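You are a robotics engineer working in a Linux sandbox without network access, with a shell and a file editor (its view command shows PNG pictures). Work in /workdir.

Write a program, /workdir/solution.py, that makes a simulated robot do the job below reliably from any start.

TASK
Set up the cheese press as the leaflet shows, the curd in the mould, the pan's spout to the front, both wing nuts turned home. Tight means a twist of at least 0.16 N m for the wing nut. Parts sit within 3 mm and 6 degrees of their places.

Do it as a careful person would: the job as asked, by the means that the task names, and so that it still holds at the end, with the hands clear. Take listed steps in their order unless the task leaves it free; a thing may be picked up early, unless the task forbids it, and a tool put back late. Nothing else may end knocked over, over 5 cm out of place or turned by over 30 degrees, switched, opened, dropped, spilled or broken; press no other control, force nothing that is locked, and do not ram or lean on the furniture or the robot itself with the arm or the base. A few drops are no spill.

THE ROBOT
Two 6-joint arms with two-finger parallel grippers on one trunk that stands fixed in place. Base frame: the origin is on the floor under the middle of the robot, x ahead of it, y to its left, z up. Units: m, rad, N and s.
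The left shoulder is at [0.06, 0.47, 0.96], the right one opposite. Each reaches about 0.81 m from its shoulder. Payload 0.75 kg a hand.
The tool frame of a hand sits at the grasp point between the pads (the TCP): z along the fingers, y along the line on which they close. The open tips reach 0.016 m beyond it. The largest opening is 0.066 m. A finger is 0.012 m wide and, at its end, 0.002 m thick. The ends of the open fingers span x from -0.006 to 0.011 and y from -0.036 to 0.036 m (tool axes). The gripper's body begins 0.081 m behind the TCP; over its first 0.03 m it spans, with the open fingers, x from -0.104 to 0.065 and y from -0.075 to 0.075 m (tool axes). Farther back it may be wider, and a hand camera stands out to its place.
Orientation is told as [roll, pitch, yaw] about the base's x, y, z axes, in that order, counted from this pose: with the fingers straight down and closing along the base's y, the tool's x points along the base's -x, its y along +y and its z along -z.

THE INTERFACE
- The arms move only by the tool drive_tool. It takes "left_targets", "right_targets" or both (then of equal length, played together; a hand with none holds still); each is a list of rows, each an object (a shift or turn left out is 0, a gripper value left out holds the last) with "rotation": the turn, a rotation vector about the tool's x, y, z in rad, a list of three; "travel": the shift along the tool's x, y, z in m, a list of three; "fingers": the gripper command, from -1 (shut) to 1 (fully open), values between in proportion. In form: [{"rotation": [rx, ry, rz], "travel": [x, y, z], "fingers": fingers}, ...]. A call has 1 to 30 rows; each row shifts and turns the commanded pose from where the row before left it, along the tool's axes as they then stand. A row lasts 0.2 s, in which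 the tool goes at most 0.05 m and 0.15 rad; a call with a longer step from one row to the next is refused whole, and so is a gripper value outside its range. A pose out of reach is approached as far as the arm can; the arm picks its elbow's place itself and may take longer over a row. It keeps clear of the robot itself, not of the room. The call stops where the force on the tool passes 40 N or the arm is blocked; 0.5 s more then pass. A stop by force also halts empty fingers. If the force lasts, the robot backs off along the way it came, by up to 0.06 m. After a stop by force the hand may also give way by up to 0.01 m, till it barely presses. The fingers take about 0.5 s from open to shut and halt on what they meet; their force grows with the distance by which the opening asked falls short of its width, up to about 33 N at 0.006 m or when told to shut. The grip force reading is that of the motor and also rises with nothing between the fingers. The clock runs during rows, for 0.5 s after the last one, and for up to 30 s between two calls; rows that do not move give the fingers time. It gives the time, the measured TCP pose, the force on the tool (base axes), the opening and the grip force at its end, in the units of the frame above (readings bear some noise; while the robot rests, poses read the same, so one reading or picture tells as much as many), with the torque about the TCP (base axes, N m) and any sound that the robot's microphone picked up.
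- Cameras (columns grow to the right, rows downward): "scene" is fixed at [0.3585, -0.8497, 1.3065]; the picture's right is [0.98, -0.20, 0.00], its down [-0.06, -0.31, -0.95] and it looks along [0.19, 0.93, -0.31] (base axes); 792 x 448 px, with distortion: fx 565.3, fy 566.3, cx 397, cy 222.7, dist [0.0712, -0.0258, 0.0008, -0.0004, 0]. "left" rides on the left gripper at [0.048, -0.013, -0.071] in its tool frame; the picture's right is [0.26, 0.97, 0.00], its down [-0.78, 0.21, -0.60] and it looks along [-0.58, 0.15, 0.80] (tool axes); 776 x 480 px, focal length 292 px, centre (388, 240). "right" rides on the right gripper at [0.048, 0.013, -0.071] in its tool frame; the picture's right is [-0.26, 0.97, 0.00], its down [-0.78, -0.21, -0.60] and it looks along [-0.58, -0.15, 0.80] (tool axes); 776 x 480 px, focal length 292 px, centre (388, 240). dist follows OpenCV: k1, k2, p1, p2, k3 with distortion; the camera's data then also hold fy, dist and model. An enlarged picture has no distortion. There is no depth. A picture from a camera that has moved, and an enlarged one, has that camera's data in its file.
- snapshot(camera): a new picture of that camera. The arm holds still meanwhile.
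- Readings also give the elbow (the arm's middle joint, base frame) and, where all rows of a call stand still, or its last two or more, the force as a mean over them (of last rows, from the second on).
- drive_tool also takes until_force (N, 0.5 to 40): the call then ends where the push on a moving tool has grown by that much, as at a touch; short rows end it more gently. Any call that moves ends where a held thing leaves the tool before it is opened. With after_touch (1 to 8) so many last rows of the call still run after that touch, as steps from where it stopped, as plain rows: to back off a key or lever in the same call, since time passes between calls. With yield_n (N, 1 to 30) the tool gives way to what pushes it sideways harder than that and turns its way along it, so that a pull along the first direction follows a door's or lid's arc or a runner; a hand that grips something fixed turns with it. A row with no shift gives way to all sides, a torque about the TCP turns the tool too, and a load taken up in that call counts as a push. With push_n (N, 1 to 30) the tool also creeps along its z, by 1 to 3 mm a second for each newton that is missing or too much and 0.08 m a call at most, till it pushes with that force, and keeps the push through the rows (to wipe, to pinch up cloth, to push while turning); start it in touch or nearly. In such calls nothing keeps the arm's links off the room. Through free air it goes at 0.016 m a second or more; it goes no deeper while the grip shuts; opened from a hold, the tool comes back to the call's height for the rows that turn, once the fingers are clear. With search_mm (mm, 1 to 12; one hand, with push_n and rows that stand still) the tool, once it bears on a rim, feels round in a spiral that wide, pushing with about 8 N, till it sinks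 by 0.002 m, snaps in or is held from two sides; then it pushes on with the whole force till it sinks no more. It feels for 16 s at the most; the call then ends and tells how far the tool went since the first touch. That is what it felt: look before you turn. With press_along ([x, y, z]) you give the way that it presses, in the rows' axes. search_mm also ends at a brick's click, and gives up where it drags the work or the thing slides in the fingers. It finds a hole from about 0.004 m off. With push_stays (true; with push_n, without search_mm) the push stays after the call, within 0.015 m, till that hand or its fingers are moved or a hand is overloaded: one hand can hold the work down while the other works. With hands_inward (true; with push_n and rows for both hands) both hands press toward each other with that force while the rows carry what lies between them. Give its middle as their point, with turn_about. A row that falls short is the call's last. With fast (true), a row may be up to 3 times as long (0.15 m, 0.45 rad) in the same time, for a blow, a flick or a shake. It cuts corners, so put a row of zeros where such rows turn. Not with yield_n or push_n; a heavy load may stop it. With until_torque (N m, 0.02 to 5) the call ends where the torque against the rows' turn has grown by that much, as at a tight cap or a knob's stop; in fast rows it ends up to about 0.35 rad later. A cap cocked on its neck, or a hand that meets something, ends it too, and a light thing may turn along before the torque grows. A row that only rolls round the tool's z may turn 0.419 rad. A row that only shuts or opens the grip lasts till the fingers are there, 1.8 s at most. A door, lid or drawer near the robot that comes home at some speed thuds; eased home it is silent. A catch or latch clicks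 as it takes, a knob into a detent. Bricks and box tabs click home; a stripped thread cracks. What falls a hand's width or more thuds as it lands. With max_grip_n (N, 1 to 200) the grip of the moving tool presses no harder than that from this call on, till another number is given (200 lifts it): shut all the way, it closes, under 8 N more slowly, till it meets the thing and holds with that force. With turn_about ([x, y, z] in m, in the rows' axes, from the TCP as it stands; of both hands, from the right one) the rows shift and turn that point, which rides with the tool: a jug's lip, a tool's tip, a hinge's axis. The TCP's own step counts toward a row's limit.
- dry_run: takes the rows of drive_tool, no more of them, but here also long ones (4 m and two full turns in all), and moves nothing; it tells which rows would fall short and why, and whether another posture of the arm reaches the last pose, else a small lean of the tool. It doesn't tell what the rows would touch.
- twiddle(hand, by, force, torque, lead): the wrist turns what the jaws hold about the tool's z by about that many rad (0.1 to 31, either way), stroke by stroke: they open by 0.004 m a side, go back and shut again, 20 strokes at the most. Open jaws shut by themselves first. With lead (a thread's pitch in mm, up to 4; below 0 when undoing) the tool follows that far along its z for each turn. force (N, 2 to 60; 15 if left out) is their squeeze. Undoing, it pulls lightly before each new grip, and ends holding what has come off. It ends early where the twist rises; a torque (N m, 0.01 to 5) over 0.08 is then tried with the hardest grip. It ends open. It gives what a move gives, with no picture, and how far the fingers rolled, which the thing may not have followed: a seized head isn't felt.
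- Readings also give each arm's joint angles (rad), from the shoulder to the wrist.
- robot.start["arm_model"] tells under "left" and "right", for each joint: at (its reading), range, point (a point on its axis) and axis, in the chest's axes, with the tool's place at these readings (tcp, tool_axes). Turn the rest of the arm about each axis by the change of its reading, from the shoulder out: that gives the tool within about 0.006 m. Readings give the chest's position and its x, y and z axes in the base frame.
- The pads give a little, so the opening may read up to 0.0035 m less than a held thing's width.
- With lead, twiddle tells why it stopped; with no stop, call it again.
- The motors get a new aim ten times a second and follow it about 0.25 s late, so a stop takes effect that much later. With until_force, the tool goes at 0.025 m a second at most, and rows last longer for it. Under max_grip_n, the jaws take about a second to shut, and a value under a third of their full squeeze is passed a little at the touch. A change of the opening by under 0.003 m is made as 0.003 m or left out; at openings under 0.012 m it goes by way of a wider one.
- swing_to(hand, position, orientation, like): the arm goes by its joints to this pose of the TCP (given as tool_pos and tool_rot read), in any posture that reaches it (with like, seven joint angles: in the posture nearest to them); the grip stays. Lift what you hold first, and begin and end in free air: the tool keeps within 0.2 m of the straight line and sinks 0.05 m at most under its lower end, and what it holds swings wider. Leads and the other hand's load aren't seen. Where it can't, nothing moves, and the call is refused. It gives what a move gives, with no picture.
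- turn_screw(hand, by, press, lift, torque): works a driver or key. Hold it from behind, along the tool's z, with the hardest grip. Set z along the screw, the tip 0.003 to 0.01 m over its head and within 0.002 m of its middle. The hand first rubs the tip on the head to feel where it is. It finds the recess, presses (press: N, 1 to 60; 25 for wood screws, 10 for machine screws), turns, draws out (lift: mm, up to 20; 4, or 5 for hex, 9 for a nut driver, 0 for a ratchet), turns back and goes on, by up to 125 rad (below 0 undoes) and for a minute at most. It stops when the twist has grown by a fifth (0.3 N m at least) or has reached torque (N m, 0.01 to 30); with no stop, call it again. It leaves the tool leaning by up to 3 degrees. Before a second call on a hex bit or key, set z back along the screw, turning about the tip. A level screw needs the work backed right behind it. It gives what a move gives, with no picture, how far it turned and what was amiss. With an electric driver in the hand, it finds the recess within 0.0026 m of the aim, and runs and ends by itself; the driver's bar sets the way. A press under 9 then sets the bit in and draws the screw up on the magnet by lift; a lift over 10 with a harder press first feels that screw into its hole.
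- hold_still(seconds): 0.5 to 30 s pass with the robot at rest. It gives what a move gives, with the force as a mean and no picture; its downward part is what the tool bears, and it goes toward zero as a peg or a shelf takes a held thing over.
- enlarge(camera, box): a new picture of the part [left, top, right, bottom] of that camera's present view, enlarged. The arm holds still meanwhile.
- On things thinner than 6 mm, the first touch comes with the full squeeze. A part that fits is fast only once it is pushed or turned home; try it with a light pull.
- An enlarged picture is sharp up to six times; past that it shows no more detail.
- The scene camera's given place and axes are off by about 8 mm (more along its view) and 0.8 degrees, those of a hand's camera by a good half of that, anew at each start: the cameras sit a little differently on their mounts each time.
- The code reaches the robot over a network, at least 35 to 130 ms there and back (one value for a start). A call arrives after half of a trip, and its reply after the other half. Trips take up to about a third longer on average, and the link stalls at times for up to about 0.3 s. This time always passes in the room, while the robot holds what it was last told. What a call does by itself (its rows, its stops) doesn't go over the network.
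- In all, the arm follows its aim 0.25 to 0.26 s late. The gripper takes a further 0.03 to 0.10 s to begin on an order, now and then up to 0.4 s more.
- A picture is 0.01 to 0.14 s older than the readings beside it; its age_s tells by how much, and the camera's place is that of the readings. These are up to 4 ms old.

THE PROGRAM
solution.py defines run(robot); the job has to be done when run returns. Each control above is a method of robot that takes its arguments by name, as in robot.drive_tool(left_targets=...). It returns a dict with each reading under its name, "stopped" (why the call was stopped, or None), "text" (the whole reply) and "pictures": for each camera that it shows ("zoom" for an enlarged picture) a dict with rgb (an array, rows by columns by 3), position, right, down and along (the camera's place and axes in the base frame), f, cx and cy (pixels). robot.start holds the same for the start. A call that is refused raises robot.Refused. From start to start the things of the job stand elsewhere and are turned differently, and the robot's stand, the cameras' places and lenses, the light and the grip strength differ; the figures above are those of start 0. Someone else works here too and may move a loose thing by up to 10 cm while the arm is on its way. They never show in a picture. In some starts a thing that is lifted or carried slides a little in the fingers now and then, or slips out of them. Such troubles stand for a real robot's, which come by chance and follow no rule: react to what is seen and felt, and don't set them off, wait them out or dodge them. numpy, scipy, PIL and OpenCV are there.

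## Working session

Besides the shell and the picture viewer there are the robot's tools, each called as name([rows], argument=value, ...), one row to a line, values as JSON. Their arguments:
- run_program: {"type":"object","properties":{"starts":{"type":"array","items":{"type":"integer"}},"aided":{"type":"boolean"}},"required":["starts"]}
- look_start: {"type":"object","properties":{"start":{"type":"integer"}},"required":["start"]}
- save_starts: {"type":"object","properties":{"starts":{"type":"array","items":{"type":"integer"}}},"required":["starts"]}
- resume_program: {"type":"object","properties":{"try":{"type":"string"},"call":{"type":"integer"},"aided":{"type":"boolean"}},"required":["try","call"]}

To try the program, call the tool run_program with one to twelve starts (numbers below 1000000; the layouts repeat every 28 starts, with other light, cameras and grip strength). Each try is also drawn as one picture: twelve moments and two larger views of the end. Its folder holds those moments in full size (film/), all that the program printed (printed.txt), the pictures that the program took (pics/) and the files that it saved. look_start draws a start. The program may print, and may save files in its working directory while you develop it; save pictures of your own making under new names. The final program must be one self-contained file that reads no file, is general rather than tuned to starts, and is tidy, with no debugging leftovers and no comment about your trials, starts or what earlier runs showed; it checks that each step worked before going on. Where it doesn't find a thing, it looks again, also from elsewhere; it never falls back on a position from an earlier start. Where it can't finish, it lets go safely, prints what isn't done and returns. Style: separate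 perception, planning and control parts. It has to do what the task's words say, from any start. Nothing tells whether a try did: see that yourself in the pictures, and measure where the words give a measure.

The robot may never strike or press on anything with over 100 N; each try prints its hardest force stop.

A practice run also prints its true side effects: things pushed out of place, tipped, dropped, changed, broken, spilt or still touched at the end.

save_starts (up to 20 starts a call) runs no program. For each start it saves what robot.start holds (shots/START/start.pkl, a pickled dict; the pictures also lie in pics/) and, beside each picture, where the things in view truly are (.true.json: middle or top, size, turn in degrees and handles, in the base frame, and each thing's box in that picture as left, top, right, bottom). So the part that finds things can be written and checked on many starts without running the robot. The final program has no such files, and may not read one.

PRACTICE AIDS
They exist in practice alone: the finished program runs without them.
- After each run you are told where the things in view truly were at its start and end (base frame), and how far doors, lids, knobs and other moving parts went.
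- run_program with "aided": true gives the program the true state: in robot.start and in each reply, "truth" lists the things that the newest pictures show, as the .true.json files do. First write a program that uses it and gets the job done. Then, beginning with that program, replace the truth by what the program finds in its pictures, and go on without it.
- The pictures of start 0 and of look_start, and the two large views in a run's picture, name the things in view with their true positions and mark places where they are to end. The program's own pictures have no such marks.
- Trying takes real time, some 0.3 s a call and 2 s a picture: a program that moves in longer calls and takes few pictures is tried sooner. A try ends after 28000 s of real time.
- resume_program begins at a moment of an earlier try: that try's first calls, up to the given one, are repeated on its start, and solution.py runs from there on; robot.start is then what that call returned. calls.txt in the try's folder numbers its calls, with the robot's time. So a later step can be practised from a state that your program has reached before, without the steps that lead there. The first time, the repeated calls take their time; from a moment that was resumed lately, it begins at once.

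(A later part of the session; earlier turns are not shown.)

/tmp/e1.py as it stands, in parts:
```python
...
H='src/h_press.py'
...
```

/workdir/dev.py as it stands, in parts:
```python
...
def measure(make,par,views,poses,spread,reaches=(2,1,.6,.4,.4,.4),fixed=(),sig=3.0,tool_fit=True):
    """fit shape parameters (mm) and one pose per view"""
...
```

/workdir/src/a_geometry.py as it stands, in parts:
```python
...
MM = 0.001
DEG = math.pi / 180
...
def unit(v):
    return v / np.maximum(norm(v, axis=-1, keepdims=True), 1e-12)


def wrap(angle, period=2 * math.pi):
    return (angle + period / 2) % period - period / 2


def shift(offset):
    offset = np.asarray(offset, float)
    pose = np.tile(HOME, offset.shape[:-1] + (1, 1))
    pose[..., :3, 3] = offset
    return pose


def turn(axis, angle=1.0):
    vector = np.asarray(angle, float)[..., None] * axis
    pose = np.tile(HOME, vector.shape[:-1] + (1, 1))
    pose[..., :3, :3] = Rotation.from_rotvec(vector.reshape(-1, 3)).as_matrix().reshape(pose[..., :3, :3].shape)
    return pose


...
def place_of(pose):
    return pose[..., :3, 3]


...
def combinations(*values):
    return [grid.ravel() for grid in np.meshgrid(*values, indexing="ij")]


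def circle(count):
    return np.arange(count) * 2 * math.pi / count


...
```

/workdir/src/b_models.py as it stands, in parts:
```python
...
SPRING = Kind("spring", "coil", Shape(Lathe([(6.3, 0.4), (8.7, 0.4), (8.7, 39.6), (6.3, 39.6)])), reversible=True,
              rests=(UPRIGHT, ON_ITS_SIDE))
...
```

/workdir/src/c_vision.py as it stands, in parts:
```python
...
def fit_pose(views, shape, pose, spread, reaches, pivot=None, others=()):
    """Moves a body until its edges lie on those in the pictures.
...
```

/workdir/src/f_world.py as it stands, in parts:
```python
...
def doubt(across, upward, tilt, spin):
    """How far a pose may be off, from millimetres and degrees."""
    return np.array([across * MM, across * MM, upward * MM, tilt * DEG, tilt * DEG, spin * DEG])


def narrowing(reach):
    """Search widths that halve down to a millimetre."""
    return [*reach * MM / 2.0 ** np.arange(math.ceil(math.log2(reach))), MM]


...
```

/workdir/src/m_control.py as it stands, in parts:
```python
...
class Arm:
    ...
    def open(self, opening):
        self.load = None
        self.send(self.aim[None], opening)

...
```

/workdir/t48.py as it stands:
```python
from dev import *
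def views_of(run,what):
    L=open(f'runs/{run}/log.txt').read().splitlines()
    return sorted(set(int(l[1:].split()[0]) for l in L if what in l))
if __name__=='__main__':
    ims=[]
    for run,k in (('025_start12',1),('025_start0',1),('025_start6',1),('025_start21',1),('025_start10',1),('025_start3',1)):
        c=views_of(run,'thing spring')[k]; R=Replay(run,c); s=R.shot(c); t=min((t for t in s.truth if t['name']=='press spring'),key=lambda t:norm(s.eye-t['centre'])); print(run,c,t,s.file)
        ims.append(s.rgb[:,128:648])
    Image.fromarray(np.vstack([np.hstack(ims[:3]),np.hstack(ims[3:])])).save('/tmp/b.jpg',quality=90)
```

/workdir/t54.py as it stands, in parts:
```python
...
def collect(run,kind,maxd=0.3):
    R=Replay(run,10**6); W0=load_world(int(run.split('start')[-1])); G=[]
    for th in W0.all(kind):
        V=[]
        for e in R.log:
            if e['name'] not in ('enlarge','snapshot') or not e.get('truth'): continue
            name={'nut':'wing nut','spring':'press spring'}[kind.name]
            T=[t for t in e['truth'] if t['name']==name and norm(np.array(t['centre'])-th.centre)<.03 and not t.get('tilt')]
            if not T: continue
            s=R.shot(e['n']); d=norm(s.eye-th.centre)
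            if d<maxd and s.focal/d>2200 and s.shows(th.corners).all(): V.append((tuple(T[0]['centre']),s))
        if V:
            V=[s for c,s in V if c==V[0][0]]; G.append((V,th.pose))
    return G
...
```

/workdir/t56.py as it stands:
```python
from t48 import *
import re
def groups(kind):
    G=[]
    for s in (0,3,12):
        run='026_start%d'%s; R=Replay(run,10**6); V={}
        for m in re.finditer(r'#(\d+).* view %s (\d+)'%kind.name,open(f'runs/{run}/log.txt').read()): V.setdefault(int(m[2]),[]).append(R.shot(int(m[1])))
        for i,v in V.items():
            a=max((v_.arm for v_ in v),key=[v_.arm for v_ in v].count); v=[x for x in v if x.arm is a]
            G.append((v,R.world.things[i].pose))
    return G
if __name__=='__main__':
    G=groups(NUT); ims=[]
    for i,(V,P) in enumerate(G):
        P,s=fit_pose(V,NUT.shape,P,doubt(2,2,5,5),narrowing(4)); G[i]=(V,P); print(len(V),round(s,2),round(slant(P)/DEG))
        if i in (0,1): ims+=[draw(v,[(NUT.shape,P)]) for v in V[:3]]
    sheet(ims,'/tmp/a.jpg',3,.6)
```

View /tmp/a.jpg

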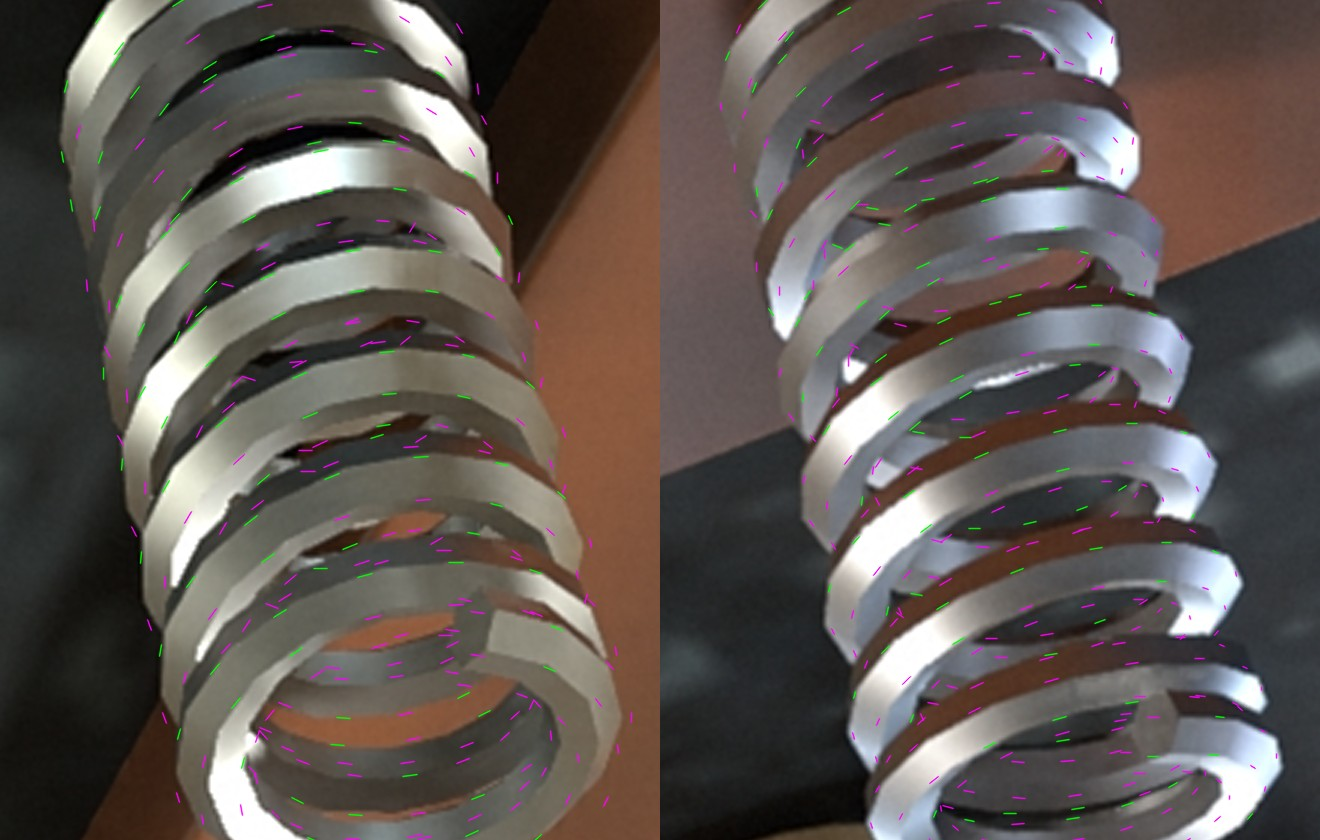

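```bash
cd /workdir && cat > t60.py <<'E'
from t56 import *
class Coil2:
    centre, radius = 0.02*Z, 0.022
    keep=None; N=12
    def __init__(s,R=7.3,w=1.7,z0=1.5,z1=2.6,z2=3.9,z3=6.5,z4=9.1,L=40): s.p=(R,w,z0,z1,z2,z3,z4,L)
    def edges(s,eye,step):
        R,w,*h,L=s.p; T=np.array([0,.5,1,1.5,2]); T=np.r_[T,8-T[::-1]]; H=np.r_[h,L-np.array(h)[::-1]]*MM; R*=MM; w*=MM; n=8
        t,corner=combinations(np.linspace(0,n,n*s.N+1),circle(6))
        out=turn(Z,2*math.pi*t)[:,:3,0]; P=(R+w*np.cos(corner))[:,None]*out+np.outer(np.interp(t,T,H)+w*np.sin(corner),Z)
        P,D=(P[6:]+P[:-6])/2,unit(P[6:]-P[:-6])
        if Coil2.keep is None or Coil2.key!=(*eye,s.N):
            x,y,z=np.moveaxis(P[:,None]+unit(eye-P)[:,None]*np.arange(.4,32,.5)[:,None]*MM,-1,0)
            a=np.arctan2(y,x); ph_=a/(2*math.pi); k=ph_+np.round(np.interp(z,H,T)-ph_)
            dr=abs(np.hypot(x,y)*np.cos(wrap(a-math.pi/s.N,2*math.pi/s.N))/math.cos(math.pi/s.N)-R); dz=abs(z-np.interp(k,T,H))/.866
            Coil2.keep=~((np.maximum(dz,dr+dz/2)<.98*w)&(k>0)&(k<n)).any(1); Coil2.key=(*eye,s.N)
        return P[Coil2.keep],D[Coil2.keep]
    def entry(s,eye,rays): return np.full(len(rays),np.inf)
if __name__=='__main__':
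  G=groups(SPRING)
  for N in (10,12,14,16):
    V=[];P=[]; Coil2.N=N; C=Coil2()
    for v,p in G:
        v=[x for x in v if unit(x.eye-place_of(p))[2]<.85]
        t=min((t for t in v[0].truth if t['name']=='press spring'),key=lambda t:norm(np.array(t['centre'])-place_of(p))); p=shift(place_of(p))@turn(Z,t['yaw']*DEG)
        for x in v:
            fits=[fit_pose([x],C,shift(np.array(d)*MM)@p,doubt(1,1,1,1),narrowing(2)+[.6*MM]) for d in itertools.product((-1,1),(-1,1),(0,1))]; b=max(fits,key=lambda f:f[1])
            V.append(x); P.append(b[0])
    par=dict(R=7.3,w=1.7,z0=1.5,z1=2.6,z2=3.9,z3=6.5,z4=9.1,L=40)
    for i in range(2): par,P=measure(lambda i,**k:Coil2(**k),par,V,P,doubt(1,1,1,2),fixed=('L',),sig=.5,reaches=(1,1,.6,.6,.4))
    pickle.dump((par,P),open('/tmp/sp3_%d.pkl'%N,'wb'))
E
python3 t60.py
```

```text
R=7.61(0.03) w=1.64(0.01) z0=1.68(0.07) z1=2.79(0.06) z2=3.96(0.06) z3=6.71(0.05) z4=9.17(0.04) support 0.29
R=7.70(0.03) w=1.62(0.01) z0=1.68(0.07) z1=2.88(0.06) z2=3.79(0.06) z3=6.84(0.05) z4=9.20(0.04) support 0.30
R=7.53(0.03) w=1.61(0.01) z0=1.71(0.06) z1=2.73(0.06) z2=4.03(0.05) z3=6.66(0.05) z4=9.18(0.04) support 0.29
R=7.58(0.03) w=1.59(0.01) z0=1.74(0.06) z1=2.84(0.06) z2=4.06(0.05) z3=6.72(0.05) z4=9.23(0.04) support 0.30
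R=7.52(0.02) w=1.59(0.01) z0=1.65(0.06) z1=2.78(0.05) z2=3.95(0.05) z3=6.71(0.05) z4=9.18(0.03) support 0.29
R=7.54(0.02) w=1.58(0.01) z0=1.69(0.06) z1=2.83(0.05) z2=3.94(0.05) z3=6.76(0.05) z4=9.20(0.03) support 0.29
R=7.42(0.02) w=1.61(0.01) z0=1.77(0.06) z1=2.74(0.05) z2=3.87(0.05) z3=6.69(0.04) z4=9.13(0.03) support 0.29
R=7.43(0.02) w=1.61(0.01) z0=1.78(0.06) z1=2.72(0.05) z2=3.89(0.05) z3=6.71(0.04) z4=9.14(0.03) support 0.29
```

```bash
cd /workdir && cat > t60.py <<'E'
from t56 import *
class Coil2:
    centre, radius = 0.02*Z, 0.022
    keep=None; N=12
    def __init__(s,R=7.4,w=1.6,z0=1.6,z2=4,a=1,L=40,ph=0,tw=0): s.p=(R,w,z0,z2,a,L,ph,tw)
    def edges(s,eye,step):
        R,w,z0,z2,a,L,ph,tw=s.p; T=np.array([0,a,8-a,8]); H=np.array([z0,z2,L-z2,L-z0])*MM; R*=MM; w*=MM; n=8
        t,corner=combinations(np.linspace(0,n,n*s.N+1),circle(6)); zz=np.interp(t,T,H); corner=corner+ph*.2+tw*(zz-H[0])/R
        out=turn(Z,2*math.pi*t)[:,:3,0]; P=(R+w*np.cos(corner))[:,None]*out+np.outer(zz+w*np.sin(corner),Z)
        P,D=(P[6:]+P[:-6])/2,unit(P[6:]-P[:-6])
        if Coil2.keep is None or Coil2.key!=(*eye,s.N):
            x,y,z=np.moveaxis(P[:,None]+unit(eye-P)[:,None]*np.arange(.4,32,.5)[:,None]*MM,-1,0)
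            ph_=np.arctan2(y,x)/(2*math.pi); k=ph_+np.round(np.interp(z,H,T)-ph_)
            Coil2.keep=~((np.hypot(np.hypot(x,y)-R*math.cos(math.pi/s.N),z-np.interp(k,T,H))<.88*w)&(k>0)&(k<n)).any(1); Coil2.key=(*eye,s.N)
        return P[Coil2.keep],D[Coil2.keep]
    def entry(s,eye,rays): return np.full(len(rays),np.inf)
def all_views():
    out=[]
    for v,p in groups(SPRING):
        v=[x for x in v if unit(x.eye-place_of(p))[2]<.85]
        t=min((t for t in v[0].truth if t['name']=='press spring'),key=lambda t:norm(np.array(t['centre'])-place_of(p))); p=shift(place_of(p))@turn(Z,t['yaw']*DEG)
        out+=[(x,p) for x in v]
    return out
if __name__=='__main__':
  A=all_views()
  for tw in (-1,1):
    for ph in (0,15,30,45):
        C=Coil2(tw=tw,ph=ph*DEG/.2); Coil2.keep=None
        print(tw,ph,[round(float(max(fit_pose([x],C,shift(np.array(d)*MM)@p,doubt(1,1,1,1),narrowing(2))[1] for d in itertools.product((-1,1),(-1,1),(0,1)))),2) for x,p in A])
E
python3 t60.py
```

```text
-1 0 [0.49, 0.49, 0.48, 0.48, 0.54, 0.45, 0.47]
-1 15 [0.42, 0.44, 0.44, 0.41, 0.47, 0.46, 0.39]
-1 30 [0.43, 0.38, 0.46, 0.41, 0.45, 0.48, 0.41]
-1 45 [0.48, 0.43, 0.5, 0.48, 0.47, 0.45, 0.49]
1 0 [0.42, 0.45, 0.43, 0.44, 0.48, 0.43, 0.45]
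1 15 [0.43, 0.44, 0.47, 0.44, 0.46, 0.46, 0.44]
1 30 [0.48, 0.45, 0.46, 0.47, 0.5, 0.48, 0.47]
1 45 [0.47, 0.42, 0.47, 0.46, 0.47, 0.47, 0.44]
```

```bash
cd /workdir && cat > q.py <<'E'
from t60 import *
A=all_views()
for N,tw,ph in ((12,-1,0),(14,-1,0),(16,-1,0),(10,-1,0),(12,1,30)):
    Coil2.N=N; par=dict(R=7.4,w=1.6,z0=1.6,z2=4,a=1,L=40,ph=ph*DEG/.2,tw=tw); C=Coil2(**par); Coil2.keep=None
    P=[max((fit_pose([x],C,shift(np.array(d)*MM)@p,doubt(1,1,1,1),narrowing(2)) for d in itertools.product((-1,1),(-1,1),(0,1))),key=lambda f:f[1])[0] for x,p in A]
    for i in range(3): par,P=measure(lambda i,**k:Coil2(**k),par,[x for x,p in A],P,doubt(1,1,1,3),fixed=('L',),sig=.5,reaches=(1.5,1,1,.6,.6)) if i==2 or not print(N,end=' ') else 0
    pickle.dump((par,P),open('/tmp/sp3_%d_%d.pkl'%(N,tw),'wb'))
E
python3 q.py | cut -c1-170 | awk 'NR%3==0'
```

```text
R=7.57(0.03) w=1.57(0.01) z0=1.69(0.05) z2=4.36(0.08) a=1.02(0.01) ph=-0.08(0.09) tw=-1.05(0.01) support 0.31
R=7.53(0.02) w=1.57(0.01) z0=1.64(0.05) z2=4.21(0.08) a=0.99(0.01) ph=-0.05(0.08) tw=-1.04(0.01) support 0.31
R=7.47(0.02) w=1.56(0.01) z0=1.61(0.05) z2=4.23(0.07) a=1.00(0.01) ph=-0.27(0.08) tw=-1.02(0.01) support 0.31
R=7.68(0.03) w=1.58(0.01) z0=1.71(0.06) z2=4.61(0.09) a=1.08(0.02) ph=0.18(0.10) tw=-1.07(0.01) support 0.29
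R=7.60(0.03) w=1.56(0.01) z0=1.63(0.06) z2=3.71(0.09) a=0.90(0.02) ph=2.17(0.10) tw=1.08(0.01) support 0.31
```

```bash
cd /workdir && ls && wc -l src/* && ls runs | tail -30
```

```text
__pycache__
ba.py
calall.py
cl.py
dbg.pkl
dev.py
ed.py
exp
fs.py
lg.py
m1.py
m2.py
m3.py
m4.py
m5.py
m6.py
mk.py
mk.sh
mkcal.py
o.png
o1.txt
o2.txt
old
pics
q.py
runs
sheet.py
shots
solution.py
src
start0
sv.py
t1.py
t10.py
t11.py
t12.py
t13.py
t14.py
t15.py
t16.py
t17.py
t18.py
t19.py
t2.py
t20.py
t21.py
t22.py
t23.py
t24.py
t25.py
t26.py
t27.py
t28.py
t29.py
t3.py
t30.py
t31.py
t32.py
t33.py
t34.py
t35.py
t36.py
t37.py
t38.py
t39.py
t4.py
t40.py
t41.py
t42.py
t43.py
t44.py
t45.py
t46.py
t47.py
t48.py
t49.py
t5.py
t50.py
t51.py
t52.py
t53.py
t54.py
t55.py
t56.py
t57.py
t58.py
t59.py
t6.py
t60.py
t7.py
t8.py
t9.py
tr.py
truth_all.txt
util.py
   327 src/a_geometry.py
   101 src/b_models.py
   176 src/c_vision.py
   146 src/d_calibration.py
    86 src/e_search.py
   260 src/f_world.py
   462 src/g_plan.py
   220 src/h_press.py
   109 src/kin0.py
   161 src/m_control.py
   482 src/n_skills.py
    21 src/tap.txt
    12 src/z_job.py
  2563 total
020_start6
021_start3
021_start5
021_start6
021_start9
022_start3
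022_start5
022_start6
022_start9
023_start3
023_start5
023_start6
023_start9
024_start0
024_start10
024_start12
024_start3
024_start6
024_start9
025_start0
025_start10
025_start12
025_start15
025_start21
025_start3
025_start6
025_start9
026_start0
026_start12
026_start3
```

```bash
cd /workdir && cat src/a_geometry.py src/b_models.py
```

```text
"""Sets up the cheese press as its leaflet shows.

The file has these parts:
  GEOMETRY    poses, the arms' kinematics and the shapes of the hand and of the parts
  PERCEPTION  calibration of the arms and cameras, finding and measuring the parts
  PLANNING    grasps, regrasps, free paths and a working place for the press
  CONTROL     precise moves of the soft arms
  THE JOB     the leaflet's steps, each checked before the next

Lengths are in metres, but in millimetres in the tables of shapes. A pose is a 4 x 4 matrix.
"""
import copy
import functools
import itertools
import math
from dataclasses import dataclass, field

import cv2
import numpy as np
from numpy.linalg import inv as invert
from numpy.linalg import norm
from scipy.ndimage import distance_transform_edt, map_coordinates
from scipy.sparse import csr_matrix
from scipy.sparse.csgraph import dijkstra
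from scipy.spatial import ConvexHull
from scipy.spatial.distance import cdist
from scipy.spatial.transform import Rotation

# ======================================================================================
# GEOMETRY
# ======================================================================================

MM = 0.001
DEG = math.pi / 180
X, Y, Z = np.eye(3)
HOME = np.eye(4)


class Trouble(Exception):
    """A step did not work."""


def unit(v):
    return v / np.maximum(norm(v, axis=-1, keepdims=True), 1e-12)


def wrap(angle, period=2 * math.pi):
    return (angle + period / 2) % period - period / 2


def shift(offset):
    offset = np.asarray(offset, float)
    pose = np.tile(HOME, offset.shape[:-1] + (1, 1))
    pose[..., :3, 3] = offset
    return pose


def turn(axis, angle=1.0):
    vector = np.asarray(angle, float)[..., None] * axis
    pose = np.tile(HOME, vector.shape[:-1] + (1, 1))
    pose[..., :3, :3] = Rotation.from_rotvec(vector.reshape(-1, 3)).as_matrix().reshape(pose[..., :3, :3].shape)
    return pose


def nudge(step):
    """The pose of a shift and a rotation vector."""
    return shift(step[..., :3]) @ turn(step[..., 3:])


def difference(a, b):
    """The shift and the rotation vector that lead from pose a to pose b, in the axes of a."""
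    step = invert(a) @ b
    spin = Rotation.from_matrix(step[..., :3, :3].reshape(-1, 3, 3)).as_rotvec()
    return np.concatenate([step[..., :3, 3], spin.reshape(step.shape[:-2] + (3,))], -1)


def carry(pose, points):
    """Takes points from the frame of a pose to the frame in which the pose is given."""
    points = np.asarray(points, float)
    if points.ndim == 1:
        return pose[..., :3, :3] @ points + pose[..., :3, 3]
    return points @ np.swapaxes(pose[..., :3, :3], -1, -2) + pose[..., None, :3, 3]


def place_of(pose):
    return pose[..., :3, 3]


def heading(pose, axis=0):
    return np.arctan2(pose[..., 1, axis], pose[..., 0, axis])


def slant(pose):
    """The angle between the z axis of a pose and the vertical."""
    return np.arccos(np.clip(pose[..., 2, 2], -1, 1))


def levelled(pose):
    return shift(place_of(pose)) @ turn(Z, heading(pose))


def leaning(azimuth, lean, spin=0.0):
    """A hand whose fingers point down, lean toward an azimuth and are spun about their length."""
    return turn(Z, azimuth) @ turn(Y, math.pi - np.asarray(lean)) @ turn(Z, spin)


def combinations(*values):
    return [grid.ravel() for grid in np.meshgrid(*values, indexing="ij")]


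def circle(count):
    return np.arange(count) * 2 * math.pi / count


# ---- Kinematics: waist, shoulder, elbow, forearm roll, wrist bend, wrist roll ----------

UPPER_ARM = np.array([0.05955, 0.0, 0.3])
FOREARM = 0.3
WRIST_TO_TCP = 0.1997
JOINT_RANGE = np.array([[-3.054, -1.815, 0.035, -3.054, -1.832, -3.054],
                        [3.054, 1.221, 3.106, 3.054, 2.199, 3.054]])


def link_poses(shoulder, q):
    """The poses of the upper arm, the forearm, the wrist and the tool."""
    upper = shift(shoulder) @ turn(Z, q[..., 0]) @ turn(Y, q[..., 1])
    fore = upper @ shift(UPPER_ARM) @ turn(Y, q[..., 2])
    wrist = fore @ shift(FOREARM * Z) @ turn(Z, q[..., 3]) @ turn(Y, q[..., 4])
    return upper, fore, wrist, wrist @ turn(Z, q[..., 5]) @ shift(WRIST_TO_TCP * Z)


def tool_pose(shoulder, q):
    return link_poses(shoulder, q)[3]


def joint_angles(shoulder, tool):
    """The posture with the elbow up that gives a tool pose; NaN where it is out of reach."""
    wrist = place_of(tool) - WRIST_TO_TCP * tool[..., :3, 2] - shoulder
    upper, crook = norm(UPPER_ARM), math.atan2(UPPER_ARM[0], UPPER_ARM[2])
    cosine = ((wrist ** 2).sum(-1) - upper ** 2 - FOREARM ** 2) / (2 * upper * FOREARM)
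    bend = np.arccos(np.clip(cosine, -1, 1))
    waist = np.arctan2(wrist[..., 1], wrist[..., 0])
    lift = (np.arctan2(norm(wrist[..., :2], axis=-1), wrist[..., 2]) - crook
            - np.arctan2(FOREARM * np.sin(bend), upper + FOREARM * np.cos(bend)))
    rest = invert(turn(Z, waist) @ turn(Y, lift + bend + crook)) @ tool
    q = np.stack([waist, lift, bend + crook, np.arctan2(rest[..., 1, 2], rest[..., 0, 2]),
                  slant(rest), np.arctan2(rest[..., 2, 1], -rest[..., 2, 0])], -1)
    return np.where((abs(cosine) < 1)[..., None], q, np.nan)


# ---- Solids: each tells its edges, what it hides and how far points are from it --------

def along_lines(starts, ends, step):
    """Points along line segments, and the direction at each."""
    counts = np.maximum(1, np.round(norm(ends - starts, axis=1) / step)).astype(int)
    line = np.repeat(np.arange(len(starts)), counts)
    share = (np.arange(len(line)) - np.repeat(np.cumsum(counts) - counts, counts) + 0.5) / counts[line]
    return starts[line] + share[:, None] * (ends - starts)[line], unit(ends - starts)[line]


def along_ring(radius, centre, step):
    angle = circle(max(12, round(2 * math.pi * radius / step)))
    outward = np.stack([np.cos(angle), np.sin(angle), 0 * angle], 1)
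    return centre + radius * outward, np.cross(Z, outward)


def joined(pieces):
    return tuple(np.concatenate(column) for column in zip(*pieces))


class Lathe:
    """A solid turned about an upright axis; the profile lists (r, z) anticlockwise."""
    CELL = 0.25 * MM

    def __init__(self, profile, at=(0, 0, 0)):
        self.a = np.array(profile, float) * MM
        self.b = np.roll(self.a, -1, axis=0)
        self.table_start = np.array([0, self.a[:, 1].min() - 0.03])
        self.at = np.array(at, float) * MM
        self.corners = np.concatenate([along_ring(r, self.at + z * Z, 1)[0] for r, z in self.a])

    def edges(self, eye, step):
        pieces = [along_ring(r, self.at + z * Z, step) for r, z in self.a if r > 0]
        eye = eye - self.at
        for (r0, z0), (r1, z1) in zip(self.a, self.b):
            if z1 - z0 > 2 * MM and r0 + r1 > 0:
                cosine = (r0 + (r1 - r0) * (eye[2] - z0) / (z1 - z0)) / max(norm(eye[:2]), 1e-9)
                if abs(cosine) < 1:
                    angle = math.atan2(eye[1], eye[0]) + np.array([-1, 1]) * math.acos(cosine)
                    out = np.stack([np.cos(angle), np.sin(angle), 0 * angle], 1)
                    pieces.append(along_lines(self.at + r0 * out + z0 * Z, self.at + r1 * out + z1 * Z, step))
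        return joined(pieces)

    def skin(self, step):
        """Points all over the surface."""
        profile = np.r_[self.a, along_lines(self.a, self.b, step)[0]]
        return np.concatenate([along_ring(r, self.at + z * Z, step)[0] for r, z in profile if r > 0])

    def entry(self, eye, rays):
        """The multiple of each ray at which it first meets the solid."""
        eye = eye - self.at
        (r0, z0), (r1, z1) = self.a.T[:, :, None], self.b.T[:, :, None]
        rise, flare = np.where(z1 == z0, 1e-7, z1 - z0), r1 - r0
        u0, u1 = r0 * rise + flare * (eye[2] - z0), flare * rays[:, 2]
        a = rise ** 2 * (rays[:, :2] ** 2).sum(1) - u1 ** 2
        b = rise ** 2 * (rays[:, :2] @ eye[:2]) - u0 * u1
        c = rise ** 2 * (eye[:2] @ eye[:2]) - u0 ** 2
        with np.errstate(all="ignore"):
            t = (np.array([-1, 1])[:, None, None] * np.sqrt(b * b - a * c) - b) / a
            t = np.where(z1 == z0, (z0 - eye[2]) / rays[:, 2], t)
            r = np.hypot(eye[0] + t * rays[:, 0], eye[1] + t * rays[:, 1])
            share = ((r - r0) * flare + (eye[2] + t * rays[:, 2] - z0) * rise) / (flare ** 2 + rise ** 2)
            return np.where((t > 0) & (share >= 0) & (share <= 1) & (r0 + r1 > 0), t, np.inf).min((0, 1))

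    def table(self):
        """Signed distances from the profile, by radius and height."""
        inside = np.zeros(np.int32((self.a.max(0) - self.table_start + 0.03) / self.CELL), np.uint8)
        cv2.fillPoly(inside, [np.int32(np.rint((self.a - self.table_start)[:, ::-1] / self.CELL))], 1)
        return np.float32(distance_transform_edt(1 - inside) - distance_transform_edt(inside)) * self.CELL

    def distance(self, points):
        x, y, z = (points - self.at).T
        row, column = np.sqrt(x * x + y * y) / self.CELL, (z - self.table_start[1]) / self.CELL
        i, j = np.minimum(row, len(self.table) - 1), column.clip(0, self.table.shape[1] - 1)
        return self.table[np.int32(i + 0.5), np.int32(j + 0.5)] + np.sqrt((row - i) ** 2 + (column - j) ** 2) * self.CELL


class Hull:
    """A convex solid round the given corners."""

    def __init__(self, corners):
        self.corners = np.array(corners, float) * MM
        hull = ConvexHull(self.corners)
        self.planes = np.unique(hull.equations.round(7), axis=0)
        ends, normals = [], []
        for face, neighbours in enumerate(hull.neighbors):
            for corner, other in enumerate(neighbours):
                pair = hull.equations[[face, other], :3]
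                if other > face and pair[0] @ pair[1] < 0.9999:
                    ends.append(self.corners[np.delete(hull.simplices[face], corner)])
                    normals.append(pair)
        self.ends, self.normals = np.array(ends), np.array(normals)
        self.sharp = (self.normals[:, 0] * self.normals[:, 1]).sum(1) < math.cos(50 * DEG)

    def edges(self, eye, step):
        facing = np.einsum("efi,ei->ef", self.normals, eye - self.ends[:, 0]) > 0
        shown = (facing[:, 0] != facing[:, 1]) | (facing[:, 0] & self.sharp)
        return along_lines(self.ends[shown, 0], self.ends[shown, 1], step)

    def skin(self, step):
        spans = zip(self.corners.min(0), self.corners.max(0))
        grid = np.stack(combinations(*[np.arange(low + step / 2, high, step) for low, high in spans]), 1)
        heights = grid @ self.planes[:, :3].T + self.planes[:, 3]
        near = (heights < 0).all(1)[:, None] & (heights > -step)
        faces = (grid[:, None] - heights[..., None] * self.planes[:, :3])[near]
        faces = faces[self.distance(faces) < 1e-6]
        return np.r_[self.corners, along_lines(self.ends[:, 0], self.ends[:, 1], step)[0], faces]

    def entry(self, eye, rays):
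        speed = self.planes[:, :3] @ rays.T
        t = -(self.planes @ np.append(eye, 1))[:, None] / np.where(speed == 0, 1e-12, speed)
        first, last = np.where(speed < 0, t, 0).max(0), np.where(speed >= 0, t, np.inf).min(0)
        return np.where(first < last, first, np.inf)

    def distance(self, points):
        return (self.planes[:, :3] @ points.T + self.planes[:, 3:]).max(0)


def box(xs, ys, zs):
    return Hull(list(itertools.product(xs, ys, zs)))


def slab(length, width, z0, z1, rounding):
    arc = [(length / 2 - rounding * (1 - math.cos(a)), width / 2 - rounding * (1 - math.sin(a)))
           for a in np.linspace(0, math.pi / 2, 4)]
    return Hull([(x * i, y * j, z) for x, y in arc for i in (-1, 1) for j in (-1, 1) for z in (z0, z1)])


class Placed:
    """A solid or a shape at a pose."""

    def __init__(self, shape, pose):
        self.shape, self.pose, self.inverse = shape, pose, invert(pose)
        self.corners = carry(pose, shape.corners)

    def edges(self, eye, step):
        points, directions = self.shape.edges(carry(self.inverse, eye), step)
        return carry(self.pose, points), directions @ self.pose[:3, :3].T

    def entry(self, eye, rays):
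        return self.shape.entry(carry(self.inverse, eye), rays @ self.pose[:3, :3])

    def distance(self, points):
        return self.shape.distance(carry(self.inverse, points))


class Shape:
    """Solids that make one body, with the rims of drilled holes as (radius, x, y, z)."""

    def __init__(self, *solids, holes=()):
        self.solids, self.holes = solids, np.array(holes, float) * MM
        self.corners = np.concatenate([solid.corners for solid in solids])
        self.low, self.high = self.corners.min(0), self.corners.max(0)
        self.centre = (self.low + self.high) / 2
        self.radius = norm(self.corners - self.centre, axis=1).max()

    def edges(self, eye, step):
        return joined([solid.edges(eye, step) for solid in self.solids]
                      + [along_ring(hole[0], hole[1:], step) for hole in self.holes])

    def entry(self, eye, rays):
        first = np.full(len(rays), np.inf)
        near = norm(np.cross(unit(rays), self.centre - eye), axis=1) < self.radius
        if near.any():
            first[near] = np.min([solid.entry(eye, rays[near]) for solid in self.solids], 0)
        return first

    def distance(self, points):
        return np.min([solid.distance(points) for solid in self.solids], 0)

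    def skin(self, step):
        return np.concatenate([solid.skin(step) for solid in self.solids])

    def hull(self):
        return Hull(self.corners / MM)


# ---- The hand, in the tool frame --------------------------------------------------------

FULL_OPENING = 0.066
PICTURE_SIZE, FOCAL_LENGTH = np.array([776, 480]), 292.0
CAMERA_MOUNT = {"left": nudge(np.array([0.04806, -0.01282, -0.07036, -0.54401, -0.4187, 1.26392])),
                "right": nudge(np.array([0.04806, 0.01274, -0.07101, -0.44755, -0.5824, 1.75929]))}
FINGER_TIP = np.array([3.9, 0, 16.1]) * MM

# A finger's corners as (x, distance out from the jaw, z).
FINGER_BLADE = ([(x, out, 16.1) for x in (-1.1, 8.9) for out in (0, 2)]
                + [(x, out, -40) for x in (-21.3, 19.6) for out in (5.6, 26.2)])
FINGER_ROOT = [(x, out, z) for x, z in ((-21, -38), (19, -38), (-28, -62), (31, -52), (22, -84), (-26, -84))
               for out in (5, 33)]
FINGER_EDGES = np.array([[(8.59, 2.05, 16.1), (18.04, 21.88, -30)], [(8.9, 0, 16.1), (17.53, 5.05, -30)],
                         [(-1.12, 0, 16.06), (-21.27, 5.52, -40)], [(8.9, 0, 16.1), (-1.12, 0, 16.06)],
                         [(2.35, 1.88, -1.25), (7.74, 5.05, -30)], [(2.35, 1.88, -1.25), (-11.16, 5.52, -40)]])
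HAND_BODY = [box((-30, 28), (-75, 75), (-110, -81)), box((-105, -45), (-23, 23), (-132, -81)),
             box((42, 65), (-26, 26), (-100, -72)), box((-45, 30), (-30, 30), (-200, -110))]
HAND_CORNERS = np.concatenate([solid.corners for solid in HAND_BODY])


def both_fingers(corners, opening):
    return [(np.array(corners) + [0, opening / MM / 2, 0]) * [1, side, 1] for side in (1, -1)]


@functools.lru_cache(64)
def fingers_shape(opening):
    return Shape(*[Hull(corners) for piece in (FINGER_BLADE, FINGER_ROOT) for corners in both_fingers(piece, opening)])


def hand_shape(opening):
    return Shape(*fingers_shape(opening).solids, *HAND_BODY)


class FingerEdges:
    """The sharp edges of the open fingers, which the hand's camera always sees."""
    centre, radius = np.array([0, 0, -0.01]), 0.04

    def __init__(self, opening):
        self.lines = np.concatenate(both_fingers(FINGER_EDGES, opening)) * MM

    def edges(self, _eye, step):
        return along_lines(self.lines[:, 0], self.lines[:, 1], step)

    @staticmethod
    def entry(_eye, rays):
        return np.full(len(rays), np.inf)


# ---- The parts; each stands on the origin of its frame ----------------------------------

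ROD_X, ROD_TOP, BAR_TOP = 0.095, 0.235, 0.1715
WING = [(8, 2.7), (17.9, 8.1), (23, 18.3), (22.5, 21.1), (18.8, 24.2), (15.5, 23.9), (8, 15)]

PLINTH, PLINTH_ROOM = slab(240, 160, 2, 28, 12), Shape(slab(280, 200, -10, 60, 30))
PLINTH_RIM = along_lines(*PLINTH.ends[(PLINTH.ends[..., 2] < 3 * MM).all(1)].swapaxes(0, 1), 8 * MM)[0] + 5 * MM * Z
RODS = [Lathe([(0, 0), (7.2, 0), (7.2, 6.5), (3.8, 6.5), (3.8, 206), (3, 207), (0, 207)], (x, 0, 28)) for x in (-95, 95)]
PEGS = [Lathe([(0, 0), (3.5, 0), (3.5, 7), (1.5, 9.5), (0, 9.5)], (x, y, 28)) for x in (-45.7, 45.7) for y in (-45.7, 45.7)]
RESTS = Shape(*[box((-18, 18), (y - 8, y + 8), (10, 18)) for y in (-20, -85)])
STAKES = Shape(*[Lathe([(0, 0), (3.5, 0), (3.5, 16), (0, 16)], (0, y, 10)) for y in (50, 110)])
UPRIGHT, ON_ITS_SIDE, UPSIDE_DOWN = turn(X, np.array([0, 90, 180]) * DEG)


@dataclass(eq=False)
class Kind:
    """A kind of thing. Its shape repeats after a turn by the period (0: round), and if reversible, upside down."""
    name: str
    material: str
    shape: Shape
    period: float = 0.0
    reversible: bool = False
    rests: tuple = (UPRIGHT,)


BASE = Kind("base", "wood", Shape(PLINTH, *RODS, *PEGS), math.pi)
PAN = Kind("pan", "pale", Shape(
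    Lathe([(0, 0), (60, 0), (60, 18), (57.4, 18), (56.4, 17), (56.4, 3.5), (0, 3.5)]),
    box((-9, -7), (-88, -59), (1.5, 14.4)), box((7, 9), (-88, -59), (1.5, 14.4)), box((-7, 7), (-88, -59), (1.5, 4))),
    2 * math.pi)
GRID = Kind("grid", "green", Shape(
    Lathe([(0, 0), (55.6, 0), (55.6, 5), (45.1, 5), (45.1, 11), (42.8, 11), (40.8, 8.8), (40.8, 5), (0, 5)]),
    box((49, 53), (-10, 10), (5, 34))), 2 * math.pi)
MOULD = Kind("mould", "pale", Shape(Lathe([(36.4, 0), (40.1, 0), (40.1, 75), (37.7, 75), (36.4, 74)])),
             rests=(UPRIGHT, ON_ITS_SIDE))
CURD = Kind("curd", "curd", Shape(Lathe([(0, 0), (29, 0), (32, 4), (32, 51), (28, 55), (0, 55)])), reversible=True,
            rests=(UPRIGHT, ON_ITS_SIDE))
FOLLOWER = Kind("follower", "blue", Shape(Lathe([(0, 0), (35.8, 0), (35.8, 10), (9, 10), (9, 26), (7, 28), (0, 28)])))
PUSHER = Kind("pusher", "wood", Shape(
    Lathe([(11, 0), (18, 0), (18, 50), (6, 50), (6, 62), (4, 64), (0, 64), (0, 21), (9.7, 21), (9.7, 1.5)])),
    rests=(UPRIGHT, ON_ITS_SIDE))
BAR = Kind("bar", "wood", Shape(slab(232, 36, 0, 20, 6), holes=[(5, -95, 0, 20), (5, 95, 0, 20), (6.5, 0, 0, 20)]),
           math.pi, reversible=True)
SPRING = Kind("spring", "coil", Shape(Lathe([(6.3, 0.4), (8.7, 0.4), (8.7, 39.6), (6.3, 39.6)])), reversible=True,
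              rests=(UPRIGHT, ON_ITS_SIDE))
WASHER = Kind("washer", "dark", Shape(Lathe([(5.3, 0), (14, 0), (14, 5), (5.3, 5), (4.55, 4.2), (4.55, 0.8)])), reversible=True)
NUT = Kind("nut", "brass", Shape(Lathe([(4.3, 0), (10, 0), (10, 14), (4.3, 14), (3.7, 13.4), (3.7, 0.6)]),
                                 *[Hull([(side * x, y, z) for x, z in WING for y in (-2, 2)]) for side in (-1, 1)]),
           math.pi, rests=(UPRIGHT, ON_ITS_SIDE))
BOARD = Kind("board", "board", Shape(slab(270, 320, 0, 10, 15)), math.pi)
```

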